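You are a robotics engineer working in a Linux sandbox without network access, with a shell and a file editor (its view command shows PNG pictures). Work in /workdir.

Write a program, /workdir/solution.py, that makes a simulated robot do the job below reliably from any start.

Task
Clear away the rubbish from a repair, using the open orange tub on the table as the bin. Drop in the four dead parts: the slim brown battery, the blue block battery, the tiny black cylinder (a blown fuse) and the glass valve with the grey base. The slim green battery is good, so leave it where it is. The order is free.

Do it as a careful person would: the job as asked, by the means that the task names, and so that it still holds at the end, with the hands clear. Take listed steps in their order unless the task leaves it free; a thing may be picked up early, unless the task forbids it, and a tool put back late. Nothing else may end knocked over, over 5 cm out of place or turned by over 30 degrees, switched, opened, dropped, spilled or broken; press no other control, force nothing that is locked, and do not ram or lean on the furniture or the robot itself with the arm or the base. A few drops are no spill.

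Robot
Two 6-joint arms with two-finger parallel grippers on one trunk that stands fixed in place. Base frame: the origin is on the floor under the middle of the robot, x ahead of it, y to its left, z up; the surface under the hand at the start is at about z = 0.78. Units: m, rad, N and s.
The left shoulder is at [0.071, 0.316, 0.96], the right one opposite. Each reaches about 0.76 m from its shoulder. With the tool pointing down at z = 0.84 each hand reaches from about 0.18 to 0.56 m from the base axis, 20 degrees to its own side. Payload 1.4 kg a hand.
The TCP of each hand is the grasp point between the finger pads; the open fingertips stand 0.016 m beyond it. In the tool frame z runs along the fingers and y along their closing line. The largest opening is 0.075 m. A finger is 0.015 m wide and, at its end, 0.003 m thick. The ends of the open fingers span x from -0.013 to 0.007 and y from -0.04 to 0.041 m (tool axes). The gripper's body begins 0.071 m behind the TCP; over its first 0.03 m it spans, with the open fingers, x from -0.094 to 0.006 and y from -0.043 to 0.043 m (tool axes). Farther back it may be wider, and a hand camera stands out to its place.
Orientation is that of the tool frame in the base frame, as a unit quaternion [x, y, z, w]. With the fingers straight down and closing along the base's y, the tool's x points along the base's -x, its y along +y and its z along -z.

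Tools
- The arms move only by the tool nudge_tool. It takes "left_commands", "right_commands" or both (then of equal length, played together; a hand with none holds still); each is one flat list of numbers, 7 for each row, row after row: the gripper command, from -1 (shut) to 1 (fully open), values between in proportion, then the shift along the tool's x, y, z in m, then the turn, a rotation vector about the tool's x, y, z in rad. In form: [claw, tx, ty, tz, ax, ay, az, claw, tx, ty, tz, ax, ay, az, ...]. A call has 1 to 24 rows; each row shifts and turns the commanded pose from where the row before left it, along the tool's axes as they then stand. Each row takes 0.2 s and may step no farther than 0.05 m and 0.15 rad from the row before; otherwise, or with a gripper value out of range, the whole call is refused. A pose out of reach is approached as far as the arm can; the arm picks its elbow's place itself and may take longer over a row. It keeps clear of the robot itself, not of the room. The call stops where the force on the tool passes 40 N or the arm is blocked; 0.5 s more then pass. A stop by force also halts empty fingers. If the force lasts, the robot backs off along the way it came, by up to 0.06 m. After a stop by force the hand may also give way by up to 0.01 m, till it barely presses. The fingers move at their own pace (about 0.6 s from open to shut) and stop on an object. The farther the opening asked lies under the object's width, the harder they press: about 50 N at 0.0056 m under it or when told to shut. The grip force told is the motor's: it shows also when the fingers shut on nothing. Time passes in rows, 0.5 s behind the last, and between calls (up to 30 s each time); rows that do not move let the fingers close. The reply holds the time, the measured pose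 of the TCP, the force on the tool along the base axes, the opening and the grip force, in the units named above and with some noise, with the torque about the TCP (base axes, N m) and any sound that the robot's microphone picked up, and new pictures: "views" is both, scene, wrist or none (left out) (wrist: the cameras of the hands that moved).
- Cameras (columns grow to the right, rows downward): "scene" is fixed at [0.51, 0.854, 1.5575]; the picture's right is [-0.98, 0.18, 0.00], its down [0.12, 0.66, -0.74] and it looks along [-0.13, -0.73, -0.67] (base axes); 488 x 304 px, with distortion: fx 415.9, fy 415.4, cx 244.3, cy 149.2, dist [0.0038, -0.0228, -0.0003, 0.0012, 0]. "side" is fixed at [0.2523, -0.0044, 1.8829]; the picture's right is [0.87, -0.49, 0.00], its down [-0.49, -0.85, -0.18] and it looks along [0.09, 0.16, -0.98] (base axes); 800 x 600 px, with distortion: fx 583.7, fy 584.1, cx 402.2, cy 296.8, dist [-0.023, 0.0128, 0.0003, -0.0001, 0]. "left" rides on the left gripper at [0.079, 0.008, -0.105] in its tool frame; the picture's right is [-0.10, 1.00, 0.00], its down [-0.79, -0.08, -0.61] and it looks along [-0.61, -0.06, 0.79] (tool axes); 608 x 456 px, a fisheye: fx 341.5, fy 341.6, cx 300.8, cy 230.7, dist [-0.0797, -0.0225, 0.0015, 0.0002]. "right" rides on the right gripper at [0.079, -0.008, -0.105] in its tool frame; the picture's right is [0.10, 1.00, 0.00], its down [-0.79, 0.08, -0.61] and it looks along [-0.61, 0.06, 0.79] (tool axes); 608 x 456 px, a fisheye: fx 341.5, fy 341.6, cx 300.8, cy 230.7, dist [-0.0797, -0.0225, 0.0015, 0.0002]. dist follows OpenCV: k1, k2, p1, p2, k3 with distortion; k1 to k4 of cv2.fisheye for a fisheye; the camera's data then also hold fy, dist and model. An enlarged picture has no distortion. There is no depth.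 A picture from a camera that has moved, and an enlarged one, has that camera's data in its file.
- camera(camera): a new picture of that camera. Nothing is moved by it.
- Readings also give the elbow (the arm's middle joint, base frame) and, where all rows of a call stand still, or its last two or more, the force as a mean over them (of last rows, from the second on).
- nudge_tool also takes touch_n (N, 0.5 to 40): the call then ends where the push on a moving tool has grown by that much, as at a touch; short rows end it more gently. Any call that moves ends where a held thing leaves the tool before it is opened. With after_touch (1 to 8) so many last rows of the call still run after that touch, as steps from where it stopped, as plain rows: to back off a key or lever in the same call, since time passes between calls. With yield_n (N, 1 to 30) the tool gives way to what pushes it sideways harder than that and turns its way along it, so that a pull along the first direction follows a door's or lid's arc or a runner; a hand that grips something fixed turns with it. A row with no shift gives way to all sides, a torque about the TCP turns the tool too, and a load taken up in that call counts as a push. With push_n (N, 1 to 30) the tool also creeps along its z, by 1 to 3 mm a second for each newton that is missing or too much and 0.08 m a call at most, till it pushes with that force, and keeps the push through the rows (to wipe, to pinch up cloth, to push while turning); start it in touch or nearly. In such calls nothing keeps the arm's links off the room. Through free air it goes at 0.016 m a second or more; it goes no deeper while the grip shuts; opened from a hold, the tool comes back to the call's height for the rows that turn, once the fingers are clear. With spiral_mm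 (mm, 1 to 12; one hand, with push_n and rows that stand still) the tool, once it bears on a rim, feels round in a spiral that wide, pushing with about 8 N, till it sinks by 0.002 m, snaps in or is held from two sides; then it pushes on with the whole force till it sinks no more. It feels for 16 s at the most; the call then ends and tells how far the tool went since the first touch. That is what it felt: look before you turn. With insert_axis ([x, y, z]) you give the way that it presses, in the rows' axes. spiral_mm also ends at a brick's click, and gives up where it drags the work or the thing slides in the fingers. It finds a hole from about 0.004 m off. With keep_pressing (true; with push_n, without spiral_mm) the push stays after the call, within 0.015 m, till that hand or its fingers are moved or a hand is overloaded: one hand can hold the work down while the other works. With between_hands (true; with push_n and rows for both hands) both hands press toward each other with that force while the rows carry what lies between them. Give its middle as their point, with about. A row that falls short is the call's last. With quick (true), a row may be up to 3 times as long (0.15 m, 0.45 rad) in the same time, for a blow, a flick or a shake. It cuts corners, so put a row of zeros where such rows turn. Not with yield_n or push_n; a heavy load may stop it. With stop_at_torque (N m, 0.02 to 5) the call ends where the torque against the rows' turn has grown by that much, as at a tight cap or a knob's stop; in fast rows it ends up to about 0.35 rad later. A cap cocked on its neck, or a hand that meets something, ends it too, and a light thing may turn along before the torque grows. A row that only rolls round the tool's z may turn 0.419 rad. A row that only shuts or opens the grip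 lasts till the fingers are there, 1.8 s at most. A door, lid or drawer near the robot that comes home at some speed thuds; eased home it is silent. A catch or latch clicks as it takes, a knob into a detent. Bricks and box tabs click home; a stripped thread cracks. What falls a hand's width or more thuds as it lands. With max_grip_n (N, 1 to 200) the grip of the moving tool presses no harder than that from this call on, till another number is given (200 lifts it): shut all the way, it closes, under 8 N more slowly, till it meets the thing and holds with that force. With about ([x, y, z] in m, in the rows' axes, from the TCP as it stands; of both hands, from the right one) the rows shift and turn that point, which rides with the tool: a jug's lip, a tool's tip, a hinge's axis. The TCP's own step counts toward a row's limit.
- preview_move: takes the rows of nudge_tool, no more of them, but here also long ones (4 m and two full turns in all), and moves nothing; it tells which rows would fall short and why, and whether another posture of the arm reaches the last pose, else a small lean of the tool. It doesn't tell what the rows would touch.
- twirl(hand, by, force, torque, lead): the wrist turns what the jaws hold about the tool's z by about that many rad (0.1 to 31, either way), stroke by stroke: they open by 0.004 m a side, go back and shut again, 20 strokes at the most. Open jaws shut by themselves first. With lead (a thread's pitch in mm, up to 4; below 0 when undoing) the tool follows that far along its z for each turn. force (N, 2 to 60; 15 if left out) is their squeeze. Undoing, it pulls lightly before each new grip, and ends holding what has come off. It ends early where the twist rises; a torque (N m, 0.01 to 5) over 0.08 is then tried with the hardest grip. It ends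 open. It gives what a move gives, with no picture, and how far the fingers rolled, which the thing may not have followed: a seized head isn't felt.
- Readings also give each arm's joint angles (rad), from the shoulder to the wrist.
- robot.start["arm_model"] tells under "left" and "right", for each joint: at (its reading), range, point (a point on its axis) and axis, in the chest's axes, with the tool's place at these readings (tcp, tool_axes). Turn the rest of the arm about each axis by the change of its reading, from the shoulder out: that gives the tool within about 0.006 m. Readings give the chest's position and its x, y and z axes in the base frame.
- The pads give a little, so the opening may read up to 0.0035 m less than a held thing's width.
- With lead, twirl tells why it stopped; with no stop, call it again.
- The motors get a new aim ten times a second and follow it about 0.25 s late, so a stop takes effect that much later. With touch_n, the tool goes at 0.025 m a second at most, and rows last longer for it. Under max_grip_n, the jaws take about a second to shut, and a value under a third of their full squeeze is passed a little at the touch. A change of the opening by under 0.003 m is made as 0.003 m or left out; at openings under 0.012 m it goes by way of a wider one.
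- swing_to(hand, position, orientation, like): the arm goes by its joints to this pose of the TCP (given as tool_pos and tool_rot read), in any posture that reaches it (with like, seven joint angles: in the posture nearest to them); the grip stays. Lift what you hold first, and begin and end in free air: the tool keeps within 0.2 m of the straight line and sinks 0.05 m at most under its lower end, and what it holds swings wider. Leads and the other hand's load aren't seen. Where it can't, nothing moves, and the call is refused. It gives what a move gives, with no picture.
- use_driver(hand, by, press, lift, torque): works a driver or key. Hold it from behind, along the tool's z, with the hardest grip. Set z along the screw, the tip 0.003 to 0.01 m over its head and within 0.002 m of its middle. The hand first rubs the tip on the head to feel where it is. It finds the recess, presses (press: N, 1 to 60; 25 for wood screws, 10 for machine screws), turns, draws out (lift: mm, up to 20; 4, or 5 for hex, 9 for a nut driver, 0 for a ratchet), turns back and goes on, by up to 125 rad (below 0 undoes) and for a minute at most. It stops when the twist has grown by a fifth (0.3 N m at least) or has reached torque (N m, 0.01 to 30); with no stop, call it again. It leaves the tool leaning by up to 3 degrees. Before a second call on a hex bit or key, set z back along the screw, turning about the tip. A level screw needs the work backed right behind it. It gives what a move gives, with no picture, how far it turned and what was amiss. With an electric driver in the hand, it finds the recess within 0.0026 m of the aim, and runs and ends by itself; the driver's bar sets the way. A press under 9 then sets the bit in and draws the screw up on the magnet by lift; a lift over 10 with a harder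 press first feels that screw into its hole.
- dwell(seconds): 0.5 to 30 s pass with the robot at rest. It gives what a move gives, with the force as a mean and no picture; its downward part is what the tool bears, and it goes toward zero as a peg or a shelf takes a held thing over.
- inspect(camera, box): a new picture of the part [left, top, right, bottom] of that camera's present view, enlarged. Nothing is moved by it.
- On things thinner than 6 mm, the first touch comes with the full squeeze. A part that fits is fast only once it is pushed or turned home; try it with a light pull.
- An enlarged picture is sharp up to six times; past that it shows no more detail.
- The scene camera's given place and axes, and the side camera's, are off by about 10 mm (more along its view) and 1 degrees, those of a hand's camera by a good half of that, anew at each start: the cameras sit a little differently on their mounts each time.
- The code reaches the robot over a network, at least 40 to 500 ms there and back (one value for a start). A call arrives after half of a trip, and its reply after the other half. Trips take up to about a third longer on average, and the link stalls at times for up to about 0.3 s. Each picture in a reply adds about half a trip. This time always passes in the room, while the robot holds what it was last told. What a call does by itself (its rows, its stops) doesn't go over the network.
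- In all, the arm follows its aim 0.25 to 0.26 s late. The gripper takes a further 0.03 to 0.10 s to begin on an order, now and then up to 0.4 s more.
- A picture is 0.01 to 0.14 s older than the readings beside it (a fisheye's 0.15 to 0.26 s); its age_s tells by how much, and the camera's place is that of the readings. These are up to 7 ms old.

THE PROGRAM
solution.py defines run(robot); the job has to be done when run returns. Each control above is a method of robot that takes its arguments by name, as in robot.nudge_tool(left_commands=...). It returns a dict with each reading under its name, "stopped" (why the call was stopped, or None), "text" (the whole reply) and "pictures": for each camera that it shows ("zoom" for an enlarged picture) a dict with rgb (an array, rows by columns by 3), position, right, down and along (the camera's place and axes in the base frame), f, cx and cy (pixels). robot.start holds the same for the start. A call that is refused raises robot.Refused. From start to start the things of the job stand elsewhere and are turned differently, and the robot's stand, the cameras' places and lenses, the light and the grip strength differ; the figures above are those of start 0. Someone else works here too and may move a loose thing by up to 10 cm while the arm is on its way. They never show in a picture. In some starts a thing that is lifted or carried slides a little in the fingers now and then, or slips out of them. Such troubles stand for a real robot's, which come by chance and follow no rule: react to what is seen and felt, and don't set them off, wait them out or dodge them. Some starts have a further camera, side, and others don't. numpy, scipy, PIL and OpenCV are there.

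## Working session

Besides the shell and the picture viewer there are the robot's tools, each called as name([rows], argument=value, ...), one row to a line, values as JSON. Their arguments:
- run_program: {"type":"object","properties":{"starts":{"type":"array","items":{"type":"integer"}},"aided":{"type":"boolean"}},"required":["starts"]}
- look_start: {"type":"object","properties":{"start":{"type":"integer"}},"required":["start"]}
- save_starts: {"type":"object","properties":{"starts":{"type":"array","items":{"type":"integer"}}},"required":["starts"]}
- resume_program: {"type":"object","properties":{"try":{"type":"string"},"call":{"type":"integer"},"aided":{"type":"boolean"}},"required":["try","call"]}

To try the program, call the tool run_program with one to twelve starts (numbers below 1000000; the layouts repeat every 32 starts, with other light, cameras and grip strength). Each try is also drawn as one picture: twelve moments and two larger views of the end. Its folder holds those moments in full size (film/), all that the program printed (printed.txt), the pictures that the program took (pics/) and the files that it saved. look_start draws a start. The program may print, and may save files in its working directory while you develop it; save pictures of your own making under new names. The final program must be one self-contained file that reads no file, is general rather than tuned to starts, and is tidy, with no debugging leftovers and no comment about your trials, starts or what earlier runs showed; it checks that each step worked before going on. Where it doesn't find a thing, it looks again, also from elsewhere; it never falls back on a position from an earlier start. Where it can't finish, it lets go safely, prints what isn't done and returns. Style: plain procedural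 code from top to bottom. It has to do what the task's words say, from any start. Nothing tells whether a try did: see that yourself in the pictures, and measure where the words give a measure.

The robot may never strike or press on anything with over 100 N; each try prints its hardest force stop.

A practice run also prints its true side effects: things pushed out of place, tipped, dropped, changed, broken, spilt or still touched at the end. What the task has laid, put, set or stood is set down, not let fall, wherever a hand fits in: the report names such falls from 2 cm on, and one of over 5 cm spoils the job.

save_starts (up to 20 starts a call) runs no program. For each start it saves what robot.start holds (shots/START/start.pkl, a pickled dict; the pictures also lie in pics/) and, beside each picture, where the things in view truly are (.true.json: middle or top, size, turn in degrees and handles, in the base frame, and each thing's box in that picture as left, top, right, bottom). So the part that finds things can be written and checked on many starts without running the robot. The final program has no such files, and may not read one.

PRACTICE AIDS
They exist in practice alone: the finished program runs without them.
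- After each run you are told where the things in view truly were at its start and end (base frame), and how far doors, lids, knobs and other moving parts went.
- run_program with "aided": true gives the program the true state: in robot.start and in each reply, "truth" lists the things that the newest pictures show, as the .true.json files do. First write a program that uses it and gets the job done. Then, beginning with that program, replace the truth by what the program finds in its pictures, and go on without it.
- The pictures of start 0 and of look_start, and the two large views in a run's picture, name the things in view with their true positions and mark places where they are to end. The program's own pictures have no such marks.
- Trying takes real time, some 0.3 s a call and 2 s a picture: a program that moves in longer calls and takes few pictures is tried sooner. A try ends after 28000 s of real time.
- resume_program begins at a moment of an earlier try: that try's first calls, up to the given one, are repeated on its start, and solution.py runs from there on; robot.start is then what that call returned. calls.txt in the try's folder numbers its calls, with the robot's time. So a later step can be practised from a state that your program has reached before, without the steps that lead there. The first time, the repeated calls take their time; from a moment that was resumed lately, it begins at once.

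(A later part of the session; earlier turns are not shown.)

```bash
cd /workdir && ls -la . dev runs && cat dev/lib0.py
```

```text
.:
total 40
drwxr-xr-x  7 agent agent 4096 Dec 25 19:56 .
drwxr-xr-x 22 root  root  4096 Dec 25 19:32 ..
drwxr-xr-x  2 agent agent 4096 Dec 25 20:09 dev
drwxr-xr-x  2 agent agent 4096 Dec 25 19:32 pics
drwxr-xr-x 10 agent agent 4096 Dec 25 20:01 runs
drwxr-xr-x 44 agent agent 4096 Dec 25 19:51 shots
-rw-r--r--  1 agent agent 5468 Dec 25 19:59 solution.py
drwxr-xr-x  3 agent agent 4096 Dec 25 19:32 start0

dev:
total 11076
drwxr-xr-x 2 agent agent    4096 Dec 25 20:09 .
drwxr-xr-x 7 agent agent    4096 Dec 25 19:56 ..
-rw-r--r-- 1 agent agent     213 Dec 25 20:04 data.py
-rw-r--r-- 1 agent agent     999 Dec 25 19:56 exp1.py
-rw-r--r-- 1 agent agent    1812 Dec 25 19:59 exp2.py
-rw-r--r-- 1 agent agent    2030 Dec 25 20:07 fit1.py
-rw-r--r-- 1 agent agent    2248 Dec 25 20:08 fit2.py
-rw-r--r-- 1 agent agent    1116 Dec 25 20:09 fit3.py
-rw-r--r-- 1 agent agent    1119 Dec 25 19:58 geo.py
-rw-r--r-- 1 agent agent     704 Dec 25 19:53 grid.py
-rw-r--r-- 1 agent agent    2209 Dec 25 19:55 kin.py
-rw-r--r-- 1 agent agent    3656 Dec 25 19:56 lib0.py
-rw-r--r-- 1 agent agent 2197302 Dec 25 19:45 m_right.png
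-rw-r--r-- 1 agent agent 2789911 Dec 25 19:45 m_scene.png
-rw-r--r-- 1 agent agent 3924230 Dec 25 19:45 m_side.png
-rw-r--r-- 1 agent agent     622 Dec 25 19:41 mont.py
-rw-r--r-- 1 agent agent  275368 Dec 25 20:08 obs.pkl
-rw-r--r-- 1 agent agent     566 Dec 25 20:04 show1.py
-rw-r--r-- 1 agent agent     612 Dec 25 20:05 show2.py
-rw-r--r-- 1 agent agent     931 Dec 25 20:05 show3.py
-rw-r--r-- 1 agent agent     727 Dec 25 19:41 summ.py
-rw-r--r-- 1 agent agent    1118 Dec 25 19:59 sv.py
-rw-r--r-- 1 agent agent 2060161 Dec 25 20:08 v.png
-rw-r--r-- 1 agent agent    5211 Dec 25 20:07 vis0.py

runs:
total 40
drwxr-xr-x 10 agent agent 4096 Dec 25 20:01 .
drwxr-xr-x  7 agent agent 4096 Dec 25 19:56 ..
drwxr-xr-x  4 agent agent 4096 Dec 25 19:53 004_start0
drwxr-xr-x  4 agent agent 4096 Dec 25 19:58 005_start2
drwxr-xr-x  4 agent agent 4096 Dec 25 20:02 006_start10
drwxr-xr-x  4 agent agent 4096 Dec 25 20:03 006_start20
drwxr-xr-x  4 agent agent 4096 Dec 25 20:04 006_start22
drwxr-xr-x  4 agent agent 4096 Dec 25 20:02 006_start23
drwxr-xr-x  4 agent agent 4096 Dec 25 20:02 006_start6
drwxr-xr-x  4 agent agent 4096 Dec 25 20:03 006_start8
import numpy as np, pickle, time, cv2
from scipy.spatial.transform import Rotation as Rot
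SIDE={'left':1,'right':-1}
LOW=np.array([-2.58,-1.535,0.45,-1.535,-1.535,-2.059]); HIGH=np.array([2.58,2.059,3.054,1.535,1.535,2.059])
WRIST=np.array([0.044,0,0.1664]); FLIP=np.diag([-1.,1,-1])
now={}; LOG=[]
def foot(hand): return np.array([0.06,0.3*SIDE[hand],0.96])
def joints(hand,pos,R):
    w=pos-R@WRIST-foot(hand)
    swing=np.arctan2(w[1],w[0])
    M=Rot.from_euler('z',-swing).as_matrix()@R@FLIP
    a,b,c=Rot.from_matrix(M).as_euler('YXZ')
    pitch=-a
    r=np.hypot(w[0],w[1])-0.02-0.074*np.sin(pitch); z=w[2]+0.074*np.cos(pitch)
    cb=np.clip((r*r+z*z-0.264**2-0.2522**2)/(2*0.264*0.2522),-1,1)
    bend=np.arccos(cb)
    q2=np.arctan2(r,z)-np.arctan2(0.2522*np.sin(bend),0.264+0.2522*cb)
    q3=bend+0.2403
    return np.array([swing,q2,q3,np.pi-pitch-q2-q3,b,c])
def fk(hand,q):
    ang=np.array([q[1],q[1]+q[2]-0.2403,q[1]+q[2]+q[3]]); L=np.array([0.264,0.2522,0.074])
    r=0.02+L@np.sin(ang); z=L@np.cos(ang)
    R=Rot.from_euler('z',q[0]).as_matrix()@Rot.from_euler('YXZ',[ang[2]-np.pi,q[4],q[5]]).as_matrix()@FLIP
    return foot(hand)+[r*np.cos(q[0]),r*np.sin(q[0]),z]+R@WRIST,R
def ok(hand,pos,R,m=0.06):
    q=joints(hand,pos,R); return (q>LOW+m).all() and (q<HIGH-m).all()
def tool(yaw,pitch,roll=0):
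    return (Rot.from_euler('ZYZ',[yaw,-pitch,roll]).as_matrix())@FLIP
def pose(hand): return np.array(now[hand+'_tool_pos']),Rot.from_quat(now[hand+'_tool_rot']).as_matrix()
def rows(path,grip):
    out=[]
    for (p0,R0),(p1,R1) in zip(path,path[1:]):
        out.append([grip,*(R0.T@(p1-p0)),*Rot.from_matrix(R0.T@R1).as_rotvec()])
    return out
def play(robot,hand,path,grip,**kw):
    rs=rows(path,grip)
    for i in range(0,len(rs),24):
        r=robot.nudge_tool(**{hand+'_commands':[float(x) for row in rs[i:i+24] for x in row]},**kw)
        now.update(r)
        if r['stopped']: print('STOP',r['stopped']); break
    return r
def travel(robot,hand,pos,R,grip=1,step=0.04):
    q0=joints(hand,*pose(hand)); q1=joints(hand,pos,R)
    for n in range(1,200):
        path=[fk(hand,q0+(q1-q0)*t) for t in np.linspace(0,1,n+1)]
        rs=np.array(rows(path,grip))
        if np.linalg.norm(rs[:,1:4],axis=1).max()<step and np.linalg.norm(rs[:,4:],axis=1).max()<0.13: break
    return play(robot,hand,path,grip)
def glide(robot,hand,pos,R,grip=1,step=0.025,**kw):
    p0,R0=pose(hand); rv=Rot.from_matrix(R0.T@R).as_rotvec()
    n=int(max(np.linalg.norm(pos-p0)/step,np.linalg.norm(rv)/0.12))+1
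    return play(robot,hand,[(p0+(pos-p0)*t,R0@Rot.from_rotvec(rv*t).as_matrix()) for t in np.linspace(0,1,n+1)],grip,**kw)
def project(c,P):
    d=np.atleast_2d(P)-c['position']; x,y,z=d@c['right'],d@c['down'],d@c['along']
    k=c.get('dist',np.zeros(5))
    if c.get('model')=='fisheye':
        r=np.hypot(x,y)+1e-12; t=np.arctan2(r,z); s=t*(1+k[0]*t**2+k[1]*t**4+k[2]*t**6+k[3]*t**8)/r
    else:
        r2=(x*x+y*y)/z**2; s=(1+k[0]*r2+k[1]*r2**2)/z
    return np.stack([c['cx']+c['f']*x*s,c['cy']+c.get('fy',c['f'])*y*s],-1)
def keep(tag,r,**kw):
    pics={k:dict(v,rgb=cv2.imencode('.png',v['rgb'])[1]) for k,v in r['pictures'].items()}
    LOG.append(dict(tag=tag,pics=pics,truth=r.get('truth'),now={k:v for k,v in now.items() if k.startswith(('left','right','t')) and k not in('text','truth')},**kw))
    return r
def zoom(robot,cam,c,P,rad):
    u,v=project(c,P)[0]; h=max(rad*c['f']/np.linalg.norm(P-c['position']),20); H,W=c['rgb'].shape[:2]
    box=[int(max(0,u-h)),int(max(0,v-h)),int(min(W,u+h)),int(min(H,v+h))]
    if box[2]-box[0]<10 or box[3]-box[1]<10: return {'pictures':{}}
    return robot.inspect(camera=cam,box=box)
```

```bash
cd /workdir && cat dev/vis0.py && cat dev/data.py && cat dev/exp2.py && cat dev/fit3.py
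```

```text
from scipy.optimize import least_squares
from scipy.ndimage import map_coordinates
def turned(*rings):
    t=np.linspace(0,2*np.pi,32,endpoint=False)
    return np.concatenate([np.stack([r*np.cos(t),r*np.sin(t),0*t+z],1) for r,z in rings])
def block(x,y,z): return np.array([[a,b,c] for a in x for b in y for c in z])
SH={'fuse carrier':turned((0.008,-0.013),(0.008,0.013)),
 'leaked alkaline cell':turned((0.0071,-0.025),(0.0071,0.0245)),
 'rechargeable cell':turned((0.0071,-0.025),(0.0071,0.0245)),
 'amplifier valve':turned((0.0155,-0.042),(0.0155,-0.018),(0.014,0.028),(0.003,0.042)),
 'dead battery tub':turned((0.043,-0.035),(0.0512,0.035)),
 '9V battery':block((-0.013,0.013),(-0.024,0.021),(-0.0085,0.0085))}
def ramp(x,lo,hi): return np.clip((x-lo)/(hi-lo),0,1)
def channels(rgb,blur=1.0):
    g=np.log(cv2.GaussianBlur(rgb.astype(np.float32),(0,0),blur)+4)
    return np.dstack([g[...,1],g[...,0]-g[...,1],g[...,2]-g[...,1]])
def versus_wood(lab,reach):
    small=cv2.resize(lab,None,fx=0.25,fy=0.25,interpolation=cv2.INTER_AREA)
    wood=(small[...,1]>0.27)&(small[...,1]<0.68)&(small[...,2]<-0.2)&(small[...,2]>-0.9)
    ref=np.median(small[wood],0) if wood.sum()>50 else np.array([4.3,0.45,-0.45],np.float32)
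    back=ref
    for tol in (0.12,0.07):
        d=small-back
        w=((abs(d[...,1])<tol)&(d[...,0]>-0.9)&(abs(d[...,2])<0.3)).astype(np.float32)[...,None]
        back=(cv2.GaussianBlur(small*w,(0,0),reach/4)+0.01*ref)/(cv2.GaussianBlur(w,(0,0),reach/4)[...,None]+0.01)
    return lab-cv2.resize(back,lab.shape[1::-1])
def outline(c,P,n=64):
    uv=project(c,P); idx=cv2.convexHull(uv.astype(np.float32),returnPoints=False)[:,0]
    idx=np.append(idx,idx[0]); seg=np.diff(uv[idx],axis=0); ln=np.linalg.norm(seg,axis=1)+1e-9
    s=np.concatenate([[0],np.cumsum(ln)]); at=(np.arange(n)+0.5)/n*s[-1]
    k=np.searchsorted(s,at)-1; t=((at-s[k])/ln[k])[:,None]
    X=P[idx[k]]*(1-t)+P[idx[k+1]]*t
    N=np.stack([seg[k,1],-seg[k,0]],1)/ln[k,None]
    return X,N
def sample(im,uv):
    return cv2.remap(im,uv[...,0].astype(np.float32),uv[...,1].astype(np.float32),cv2.INTER_LINEAR,borderMode=cv2.BORDER_REPLICATE)
def pinhole(c,P,rad,size=300):
    a=P-c['position']; dist=np.linalg.norm(a); a/=dist
    r=np.cross(c['down'],a); r/=np.linalg.norm(r); d=np.cross(a,r); f=size/2*dist/rad
    u,v=np.meshgrid(np.arange(size)-size/2,np.arange(size)-size/2)
    X=c['position']+a+(u[...,None]*r+v[...,None]*d)/f
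    uv=project(c,X.reshape(-1,3)).reshape(size,size,2)
    return dict(position=c['position'],right=r,down=d,along=a,f=f,cx=size/2,cy=size/2,rgb=cv2.remap(c['rgb'],uv[...,0].astype(np.float32),uv[...,1].astype(np.float32),cv2.INTER_CUBIC))
def colours(d):
    l,a,b=d[...,0],d[...,1],d[...,2]
    odd=np.maximum(ramp(abs(a),0.04,0.11),ramp(-l,0.45,0.8))
    return odd,{'dead battery tub':ramp(a,0.2,0.35),'9V battery':ramp(-a,0.45,0.65)*ramp(b,0.5,0.7),'rechargeable cell':ramp(-a,0.45,0.65)*ramp(-b,-0.5,-0.3),
      'fuse carrier':ramp(-l,0.4,0.7)*ramp(-a,-0.1,0.0),'amplifier valve':ramp(-a,0.06,0.15)*ramp(l,-0.9,-0.6)*ramp(a,-0.6,-0.45),
      'leaked alkaline cell':ramp(a,0.04,0.1)*ramp(-a,-0.4,-0.3)*ramp(-l,0.1,0.25)}
def coarse(c,odd,own,P):
    H,W=odd.shape; best=None; mid=P.mean(0); uv=project(c,P); m=project(c,mid)[0]
    for s in (0.88,0.94,1,1.06,1.13):
        q=(uv-m)*s; pad=max(3,0.002*c['f']/np.linalg.norm(mid-c['position'])); h=int(abs(q).max()+pad+2)
        T=np.zeros((2*h+1,2*h+1),np.uint8); cv2.fillConvexPoly(T,cv2.convexHull(np.round((q+h)*16).astype(np.int32)),1,shift=4)
        dist=cv2.distanceTransform(1-T,cv2.DIST_L2,3); O=((dist>0)&(dist<pad)).astype(np.float32)
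        I=T.astype(np.float32); E=I*(cv2.distanceTransform(T,cv2.DIST_L2,3)<pad)
        f=lambda im,k:cv2.filter2D(im,-1,k/k.sum(),borderType=cv2.BORDER_REPLICATE)
        S=(f(odd,E)-f(odd,O)+f(odd,I))/2*np.minimum(1,f(own,I)/0.35)
        v,u=np.unravel_index(S.argmax(),S.shape)
        if best is None or S[v,u]>best[0]: best=(S[v,u],u,v,s)
    sc,u,v,s=best
    ray=c['along']+(u-c['cx'])/c['f']*c['right']+(v-c['cy'])/c['f']*c['down']
    return sc,c['position']+ray*((mid-c['position'])@c['along'])/s-mid
def refine(c,lab,shape,pos,R,spans=(6,4,2.5,2.5),tilt=0.07):
    w=np.array([1/0.5,1/0.12,1/0.3],np.float32); im=lab*w
    x=np.zeros(6)
    for span in spans:
        Rx=Rot.from_rotvec(x[3:]).as_matrix()@R
        X,N=outline(c,pos+x[:3]+shape@Rx.T); Xo=(X-pos-x[:3])@Rx; uv=project(c,X)
        t=np.arange(-span-1,span+1.01,0.5); prof=sample(im,uv[:,None]+t[None,:,None]*N[:,None])
        g=np.linalg.norm(prof[:,4:]-prof[:,:-4],axis=2); tt=t[2:-2]
        gs=g*np.exp(-0.5*(tt/span)**2); k=np.clip(gs.argmax(1),1,len(tt)-2); i=np.arange(len(k))
        a,b,cc=g[i,k-1],g[i,k],g[i,k+1]; off=tt[k]+0.5*np.clip(0.5*(a-cc)/np.minimum(a-2*b+cc,-1e-6),-1,1)
        wt=ramp(b,0.2,0.8); tgt=uv+off[:,None]*N
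        def res(x):
            Y=pos+x[:3]+Xo@(Rot.from_rotvec(x[3:]).as_matrix()@R).T
            return np.concatenate([wt*np.sum((project(c,Y)-tgt)*N,1),x[3:5]/tilt,[x[5]/0.5]])
        r=least_squares(res,x,loss='cauchy',f_scale=0.7,x_scale=[.01]*3+[.1]*3); x=r.x
    return pos+x[:3],Rot.from_rotvec(x[3:]).as_matrix()@R,np.mean((abs(r.fun[:-3])<1)*wt)
import pickle, cv2, numpy as np, glob
def load(run):
    L=pickle.load(open(f'runs/{run}/log.pkl','rb'))
    for e in L:
        for k,c in e.get('pics',{}).items(): c['rgb']=cv2.imdecode(c['rgb'],1)
    return L
def run(robot):
    now.update(robot.start)
    T={t['name']:t for t in robot.start['truth']}
    for h in SIDE:
        p,R=pose(h); glide(robot,h,p+[0,0,0.08],R)
    park={h:np.array([1.2*SIDE[h],0.0,1.6,1.2,0,0]) for h in SIDE}
    for h in SIDE: travel(robot,h,*fk(h,park[h]))
    keep('scene',robot.camera(camera='scene'))
    for h in SIDE:
        s=-SIDE[h]
        for q in ([0.1,-0.3,1.7,1.3,0,0],[0.8,-0.3,1.7,1.3,0,0],[0.7,0.13,1.35,1.43,-0.35,1.9],[0.7,0.6,0.87,1.4,-0.3,1.9],[0.3,0.6,0.87,1.4,0.3,-1.9]):
            q=np.array(q)*[s,1,1,1,s,s]
            travel(robot,h,*fk(h,q))
            r=keep('survey',robot.camera(camera=h),hand=h)
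            T.update({t['name']:t for t in r['truth']})
        for n in ('dead battery tub','9V battery','fuse carrier','leaked alkaline cell','amplifier valve','rechargeable cell'):
            if n not in T: continue
            c=np.array(T[n]['centre']); d={g:np.hypot(*(c-foot(g))[:2]) for g in SIDE}
            if min(d,key=d.get)!=h: continue
            yaw=np.arctan2(*(c-foot(h))[1::-1])
            for pitch in np.radians(np.arange(10,80,3)):
                R=tool(yaw,pitch)
                if ok(h,c,R) and ok(h,c-0.13*R[:,2]+[0,0,0.04],R): break
            for k,back in enumerate((0.13,0.06)):
                P=c-back*R[:,2]+[0,0,0.04 if k==0 else 0.03]
                if k==0:
                    p0,R0=pose(h)
                    travel(robot,h,P+[0,0,0.0],R)
                else: glide(robot,h,P,R)
                r=keep('hover',robot.camera(camera=h),hand=h,name=n,back=back)
                keep('hoverz',zoom(robot,h,r['pictures'][h],c,0.085 if 'tub' in n else 0.06),hand=h,name=n,back=back)
            glide(robot,h,c-0.13*R[:,2]+[0,0,0.04],R)
        travel(robot,h,*fk(h,park[h]))
    pickle.dump(LOG,open('log.pkl','wb'))
src=open('dev/fit2.py').read(); exec(src[:src.index('for s,obs')])
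for s,h in ((10,'left'),(6,'left'),(20,'left'),(23,'right')):
    ob=[o for o in OBS[s] if o['hand']==h and o['sc']>0.5 and o['q']>0.5]
    ts=sorted({o['now']['t'] for o in ob}); print(s,h)
    for t in ts:
        oo=[o for o in ob if o['now']['t']==t]; o=oo[0]; c=o['cam']
        p=np.array(o['now'][h+'_tool_pos']); R=Rot.from_quat(o['now'][h+'_tool_rot']).as_matrix(); q=joints(h,p,R); W=p-R@WRIST
        def res(x):
            D=Rot.from_rotvec(x[:3]).as_matrix(); cp=W+x[3:]+D@(c['position']-W); out=[]
            for o in oo:
                v=D@(o['est']-c['position']); out.extend(np.cross(o['true']-cp,v/np.linalg.norm(v))/0.001)
                if o['tag']=='hoverz' or 'tub' in o['name']: out.extend(((D@o['R'])[:2,2])/0.03)
            return np.concatenate([out,x[3:]/0.004,x[:3]/0.1])
        r=least_squares(res,np.zeros(6),x_scale=0.01)
        print('  t',t,o['tag'],len(oo),'q',q.round(2),'g',grav(h,q)[1:].round(2),'rot(tool)',np.degrees(R.T@r.x[:3]).round(1),'shift',(1000*r.x[3:]).round(0),'res %.1f'%np.abs(r.fun).max())
```

View /workdir/start0/pics/000_side.png

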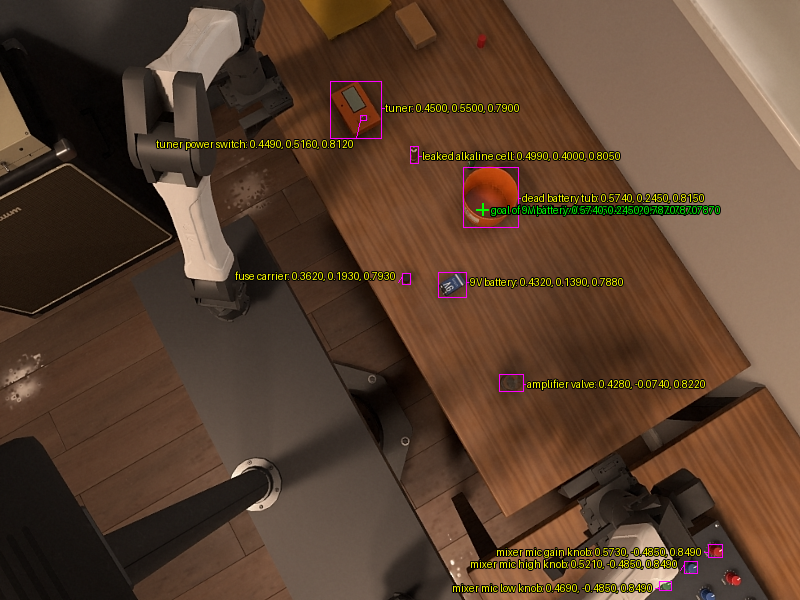

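```bash
cd /workdir && cat dev/fit1.py dev/fit2.py dev/summ.py dev/grid.py && python3 dev/summ.py | head -60
```

```text
import sys; sys.path.insert(0,'dev')
from data import *; from grid import grid
exec(open('dev/lib0.py').read()); exec(open('dev/vis0.py').read())
OBS={}; ims=[]
for s in (8,23,22,10,20,6):
    L=load(f'006_start{s}'); OBS[s]=[]
    for e in L:
        if e['tag'] not in('survey','hoverz','hover') or not e['pics']: continue
        c0=list(e['pics'].values())[0]
        for t in e['truth']:
            n=t['name']
            if n not in SH or (e['tag']=='hoverz' and n!=e['name']) or (e['tag']=='hover' and n==e['name']): continue
            pos=np.array(t['centre']); pos[2]=0.78-SH[n][:,2].min(); R=Rot.from_euler('z',t['yaw'],degrees=True).as_matrix()
            u,v=project(c0,pos)[0]; dist=np.linalg.norm(pos-c0['position'])
            if e['tag']!='hoverz' and (not(50<u<560 and 30<v<215) or dist>0.55): continue
            rad=np.abs(SH[n]).max()*1.3+0.012+dist*0.08
            c=pinhole(c0,pos,rad,400 if e['tag']=='hoverz' else int(2*rad/dist*341*1.6))
            lab=channels(c['rgb']); d=versus_wood(lab,0.025*c['f']/dist); odd,own=colours(d)
            odd=cv2.morphologyEx(odd,cv2.MORPH_CLOSE,np.ones((3,3)))
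            sc,sh=coarse(c,odd,own[n],pos+SH[n]@R.T)
            p,R2,q=refine(c,lab,SH[n],pos+sh,R)
            ray=(pos-c['position'])/dist
            OBS[s].append(dict(tag=e['tag'],hand=e['hand'],name=n,true=pos,est=p,R=R2,Rt=R,sc=sc,q=q,now=e['now'],cam={k:c0[k] for k in('position','right','down','along')}))
            if e['tag']=='hoverz' and e['back']==0.06:
                print(s,e['hand'],n[:12],'sc %.2f q %.2f'%(sc,q),'err',(1000*(p-pos)).round(1),'range %.1f'%(1000*(np.linalg.norm(p-c['position'])-dist)),np.degrees(Rot.from_matrix(R2@R.T).as_rotvec()).round(1))
                im=np.ascontiguousarray(c['rgb'][:,:,::-1]); 
                for u in project(c,outline(c,p+SH[n]@R2.T)[0]): cv2.circle(im,(int(round(u[0])),int(round(u[1]))),1,(0,255,255),-1)
                ims.append(im)
pickle.dump(OBS,open('dev/obs.pkl','wb'))
cv2.imwrite('dev/v.png',grid(ims[:24],6,0.75))
import sys; sys.path.insert(0,'dev')
exec(open('dev/lib0.py').read()); exec(open('dev/vis0.py').read())
np.set_printoptions(linewidth=200,suppress=True)
OBS=pickle.load(open('dev/obs.pkl','rb'))
def grav(h,q):
    M=[(0,1.2),(1,0.9),(2,1.1)]
    def U(q):
        ang=np.array([q[1],q[1]+q[2]-0.2403,q[1]+q[2]+q[3]]); z=np.cumsum(np.array([0.264,0.2522,0.074])*np.cos(ang))
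        p,R=fk(h,q); g=p+R@[-0.04,0,-0.09]
        return 9.81*(1.4*z[0]/2+1.0*(z[0]+z[1])/2+0.45*z[1]+0.4*z[2]+0.7*g[2])
    return np.array([(U(q+1e-4*np.eye(6)[i])-U(q))/1e-4 for i in range(6)])
for s,obs in OBS.items():
  for h in SIDE:
    ob=[o for o in obs if o['hand']==h and o['sc']>0.5 and o['q']>0.5]
    for o in ob:
        p=np.array(o['now'][h+'_tool_pos']); 
        c=o['cam']; C=np.stack([c['right'],c['down'],c['along']],1)
        R=Rot.from_quat(o['now'][h+'_tool_rot']).as_matrix()
        o['qq']=joints(h,p,R); o['g']=grav(h,o['qq']); o['mp']=R.T@(c['position']-p); o['mR']=R.T@C
        o['v']=C.T@(o['est']-c['position'])
    def pred(x,o,mode):
        q=o['qq']+x[:6]
        if mode>=2: q=q-o['g']*x[12:18]
        if mode>=3: q=q-np.tanh(o['g']/0.05)*x[18:24]
        p,R=fk(h,q); cp=p+R@(o['mp']+x[6:9]); C=R@Rot.from_rotvec(x[9:12]).as_matrix()@o['mR']
        return C.T@(o['true']-cp)
    for mode in (0,1,2,3):
        def res(x):
            out=[]
            for o in ob:
                v=pred(x,o,mode); out.extend(np.cross(v,o['v']/np.linalg.norm(o['v']))/0.001)
            return np.concatenate([out,x[:6]/0.04,x[6:9]/0.005,x[9:12]/0.01,x[12:18]/np.array([1,.005,.005,.02,.02,.02]),x[18:]/0.02])
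        x=np.zeros(24)
        if mode: x=least_squares(res,x,loss='soft_l1',x_scale=0.01).x
        e=np.linalg.norm(res(x)[:3*len(ob)].reshape(-1,3),axis=1)
        print(s,h,len(ob),'mode',mode,'med %.1f p90 %.1f'%(np.median(e),np.percentile(e,90)),*((np.degrees(x[:6]).round(1),(x[6:9]*1000).round(1),np.degrees(x[9:12]).round(1)) if mode else ()),*((np.degrees(x[13:18]).round(2),) if mode>=2 else ()),*((np.degrees(x[19:]).round(2),) if mode>=3 else ()))
    print('    range ratio',{n[:4]:np.round([np.linalg.norm(o['v'])/np.linalg.norm(pred(x,o,3)) for o in ob if o['name']==n and o['tag']=='hoverz'],3).tolist() for n in SH})
import pickle, json, glob, sys, os
import numpy as np
for s in sorted(int(x) for x in os.listdir('shots')):
    st=pickle.load(open(f'shots/{s}/start.pkl','rb'))
    th={}
    for f in glob.glob(f'shots/{s}/pics/*.true.json'):
        for t in json.load(open(f))['things']:
            th.setdefault(t['name'],t)
    print('==',s,list(st['pictures']), 'L',st['left_tool_pos'],'R',st['right_tool_pos'], 'chest', st['chest position'])
    for c in ('scene','side'):
        if c in st['pictures']:
            p=st['pictures'][c]; print('   cam',c,p['position'],p['along'],p['f'],p['rgb'].shape)
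    for n,t in sorted(th.items()):
        if 'size' in t: print('     ',n,t['centre'],t['size'],t['yaw'],t['tilt'],t['foot_top_z'])
import sys, cv2, numpy as np
def grid(ims, cols, scale=1.0):
    ims=[cv2.resize(i,None,fx=scale,fy=scale,interpolation=cv2.INTER_AREA) if scale!=1 else i for i in ims]
    H=max(i.shape[0] for i in ims); W=max(i.shape[1] for i in ims)
    rows=(len(ims)+cols-1)//cols
    M=np.zeros((rows*H,cols*W,3),np.uint8)
    for k,i in enumerate(ims):
        M[k//cols*H:k//cols*H+i.shape[0],k%cols*W:k%cols*W+i.shape[1]]=i
    return M
if __name__=='__main__':
    out=sys.argv[1]; cols=int(sys.argv[2]); sc=float(sys.argv[3])
    ims=[]
    for f in sys.argv[4:]:
        im=cv2.imread(f); cv2.putText(im,f.split('/')[-1][:-4],(5,18),0,0.6,(0,255,255),1); ims.append(im)
    cv2.imwrite(out,grid(ims,cols,sc))
== 0 ['scene', 'right', 'left', 'side'] L [0.2282, 0.6108, 0.8826] R [0.3975, -0.3031, 0.8843] chest [-0.0001, -0.0, 0.96]
   cam scene [0.51   0.854  1.5575] [-0.1349 -0.7261 -0.6742] 415.9 (304, 488, 3)
   cam side [ 0.2523 -0.0044  1.8829] [ 0.0891  0.1566 -0.9836] 583.7 (600, 800, 3)
      9V battery [0.432, 0.139, 0.788] [0.026, 0.048, 0.017] 92.0 0 [0.78, 0.797]
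      amplifier valve [0.428, -0.074, 0.822] [0.031, 0.031, 0.084] -158.0 0 [0.78, 0.864]
      dead battery tub [0.574, 0.245, 0.815] [0.104, 0.101, 0.07] -93.0 0 [0.78, 0.85]
      fuse carrier [0.362, 0.193, 0.793] [0.016, 0.016, 0.026] 118.0 0 [0.78, 0.806]
      leaked alkaline cell [0.499, 0.4, 0.805] [0.014, 0.014, 0.05] 179.0 0 [0.78, 0.83]
      tuner [0.45, 0.55, 0.79] [0.1, 0.065, 0.02] -90.0 0 [0.78, 0.8]
== 1 ['scene', 'right', 'left', 'side'] L [0.3974, 0.2995, 0.8855] R [0.397, -0.3033, 0.8846] chest [0.0001, 0.0, 0.96]
   cam scene [0.6777 0.2613 1.5918] [-0.5121 -0.3049 -0.803 ] 371.2 (304, 488, 3)
   cam side [ 0.0759 -0.0096  1.7362] [ 0.2531  0.0047 -0.9674] 759.2 (600, 800, 3)
      9V battery [0.301, 0.033, 0.788] [0.026, 0.048, 0.017] 38.0 0 [0.78, 0.797]
      amplifier valve [0.328, -0.148, 0.822] [0.031, 0.031, 0.084] 96.0 0 [0.78, 0.864]
      dead battery tub [0.419, -0.002, 0.815] [0.104, 0.101, 0.07] -142.0 0 [0.78, 0.85]
      fuse carrier [0.301, -0.214, 0.793] [0.016, 0.016, 0.026] -159.0 0 [0.78, 0.806]
      leaked alkaline cell [0.422, 0.175, 0.805] [0.014, 0.014, 0.05] -133.0 0 [0.78, 0.83]
      rechargeable cell [0.491, 0.14, 0.805] [0.014, 0.014, 0.05] 180.0 0 [0.78, 0.83]
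      tuner [0.4, 0.5, 0.79] [0.1, 0.065, 0.02] -90.0 0 [0.78, 0.8]
== 2 ['scene', 'right', 'left', 'side'] L [0.3934, 0.3001, 0.8921] R [0.3972, -0.2997, 0.8843] chest [-0.0, -0.0, 0.9601]
   cam scene [0.6266 0.6183 1.3428] [-0.2658 -0.8168 -0.5121] 415.9 (304, 488, 3)
   cam side [ 0.4722 -0.0993  1.7253] [-0.0981  0.0951 -0.9906] 781.8 (600, 800, 3)
      9V battery [0.455, -0.075, 0.788] [0.026, 0.048, 0.017] -86.0 0 [0.78, 0.797]
      amplifier valve [0.492, -0.203, 0.822] [0.031, 0.031, 0.084] -42.0 0 [0.78, 0.864]
      dead battery tub [0.567, 0.0, 0.815] [0.104, 0.101, 0.07] 106.0 0 [0.78, 0.85]
      fuse carrier [0.408, -0.149, 0.793] [0.016, 0.016, 0.026] -136.0 0 [0.78, 0.806]
      leaked alkaline cell [0.56, 0.109, 0.805] [0.014, 0.014, 0.05] 135.0 0 [0.78, 0.83]
      rechargeable cell [0.595, 0.19, 0.805] [0.014, 0.014, 0.05] 180.0 0 [0.78, 0.83]
== 3 ['scene', 'right', 'left', 'side'] L [0.2705, 0.5843, 0.8884] R [0.3974, -0.3, 0.8847] chest [0.0, 0.0, 0.9599]
   cam scene [0.573  0.6936 1.6772] [-0.1466 -0.6113 -0.7777] 415.9 (304, 488, 3)
   cam side [0.5752 0.0212 1.8625] [-0.1553  0.0898 -0.9838] 655.3 (600, 800, 3)
      9V battery [0.508, 0.217, 0.788] [0.026, 0.048, 0.017] -118.0 0 [0.78, 0.797]
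      amplifier valve [0.646, -0.106, 0.822] [0.031, 0.031, 0.084] 87.0 0 [0.78, 0.864]
      dead battery tub [0.512, 0.083, 0.815] [0.104, 0.101, 0.07] 102.0 0 [0.78, 0.85]
      fuse carrier [0.379, 0.077, 0.793] [0.016, 0.016, 0.026] -81.0 0 [0.78, 0.806]
      leaked alkaline cell [0.493, 0.312, 0.805] [0.014, 0.014, 0.05] 149.0 0 [0.78, 0.83]
      tuner [0.45, 0.55, 0.79] [0.1, 0.065, 0.02] -90.0 0 [0.78, 0.8]
== 4 ['scene', 'right', 'left', 'side'] L [0.3942, 0.3001, 0.8921] R [0.3991, -0.3029, 0.8846] chest [0.0, 0.0, 0.96]
   cam scene [ 0.378  -0.656   1.3662] [ 0.0862  0.8083 -0.5824] 361.5 (304, 488, 3)
   cam side [0.4426 0.2326 1.6984] [-0.1644 -0.3612 -0.9179] 781.8 (600, 800, 3)
      9V battery [0.356, 0.096, 0.788] [0.026, 0.048, 0.017] -67.0 0 [0.78, 0.797]
      amplifier valve [0.55, -0.171, 0.822] [0.031, 0.031, 0.084] -118.0 0 [0.78, 0.864]
      dead battery tub [0.471, -0.045, 0.815] [0.104, 0.101, 0.07] -63.0 0 [0.78, 0.85]
      fuse carrier [0.384, -0.244, 0.793] [0.016, 0.016, 0.026] 163.0 0 [0.78, 0.806]
      leaked alkaline cell [0.345, -0.049, 0.805] [0.014, 0.014, 0.05] 115.0 0 [0.78, 0.83]
      rechargeable cell [0.54, 0.079, 0.805] [0.014, 0.014, 0.05] 180.0 0 [0.78, 0.83]
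      tuner [0.4, 0.5, 0.79] [0.1, 0.065, 0.02] -90.0 0 [0.78, 0.8]
== 5 ['scene', 'right', 'left', 'side'] L [0.269, 0.5883, 0.8834] R [0.3981, -0.3032, 0.8844] chest [0.0001, -0.0, 0.9599]
   cam scene [ 0.4887 -0.5197  1.6316] [-0.0693  0.6851 -0.7251] 371.1 (304, 488, 3)
   cam side [0.3294 0.1386 1.8994] [ 0.12   -0.0269 -0.9924] 754.2 (600, 800, 3)
      9V battery [0.485, 0.219, 0.788] [0.026, 0.048, 0.017] 91.0 0 [0.78, 0.797]
      amplifier valve [0.625, -0.12, 0.822] [0.031, 0.031, 0.084] 104.0 0 [0.78, 0.864]
      dead battery tub [0.599, 0.1, 0.815] [0.104, 0.101, 0.07] 48.0 0 [0.78, 0.85]
      fuse carrier [0.477, 0.021, 0.793] [0.016, 0.016, 0.026] 113.0 0 [0.78, 0.806]
      leaked alkaline cell [0.49, 0.429, 0.805] [0.014, 0.014, 0.05] -175.0 0 [0.78, 0.83]
      tuner [0.45, 0.55, 0.79] [0.1, 0.065, 0.02] -90.0 0 [0.78, 0.8]
== 6 ['scene', 'right', 'left', 'side'] L [0.3994, 0.3032, 0.8854] R [0.3972, -0.3005, 0.8849] chest [0.0001, -0.0001, 0.9599]
   cam scene [0.746  0.5201 1.4438] [-0.3727 -0.6257 -0.6853] 383.9 (304, 488, 3)
   cam side [ 0.1662 -0.2183  1.6992] [ 0.2992  0.3475 -0.8887] 669.8 (600, 800, 3)
      9V battery [0.45, 0.22, 0.788] [0.026, 0.048, 0.017] -117.0 0 [0.78, 0.797]Traceback (most recent call last):
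  File "/workdir/dev/summ.py", line 12, in <module>
    p=st['pictures'][c]; print('   cam',c,p['position'],p['along'],p['f'],p['rgb'].shape)
                         ~~~~~^^^^^^^^^^^^^^^^^^^^^^^^^^^^^^^^^^^^^^^^^^^^^^^^^^^^^^^^^^^
BrokenPipeError: [Errno 32] Broken pipe
```

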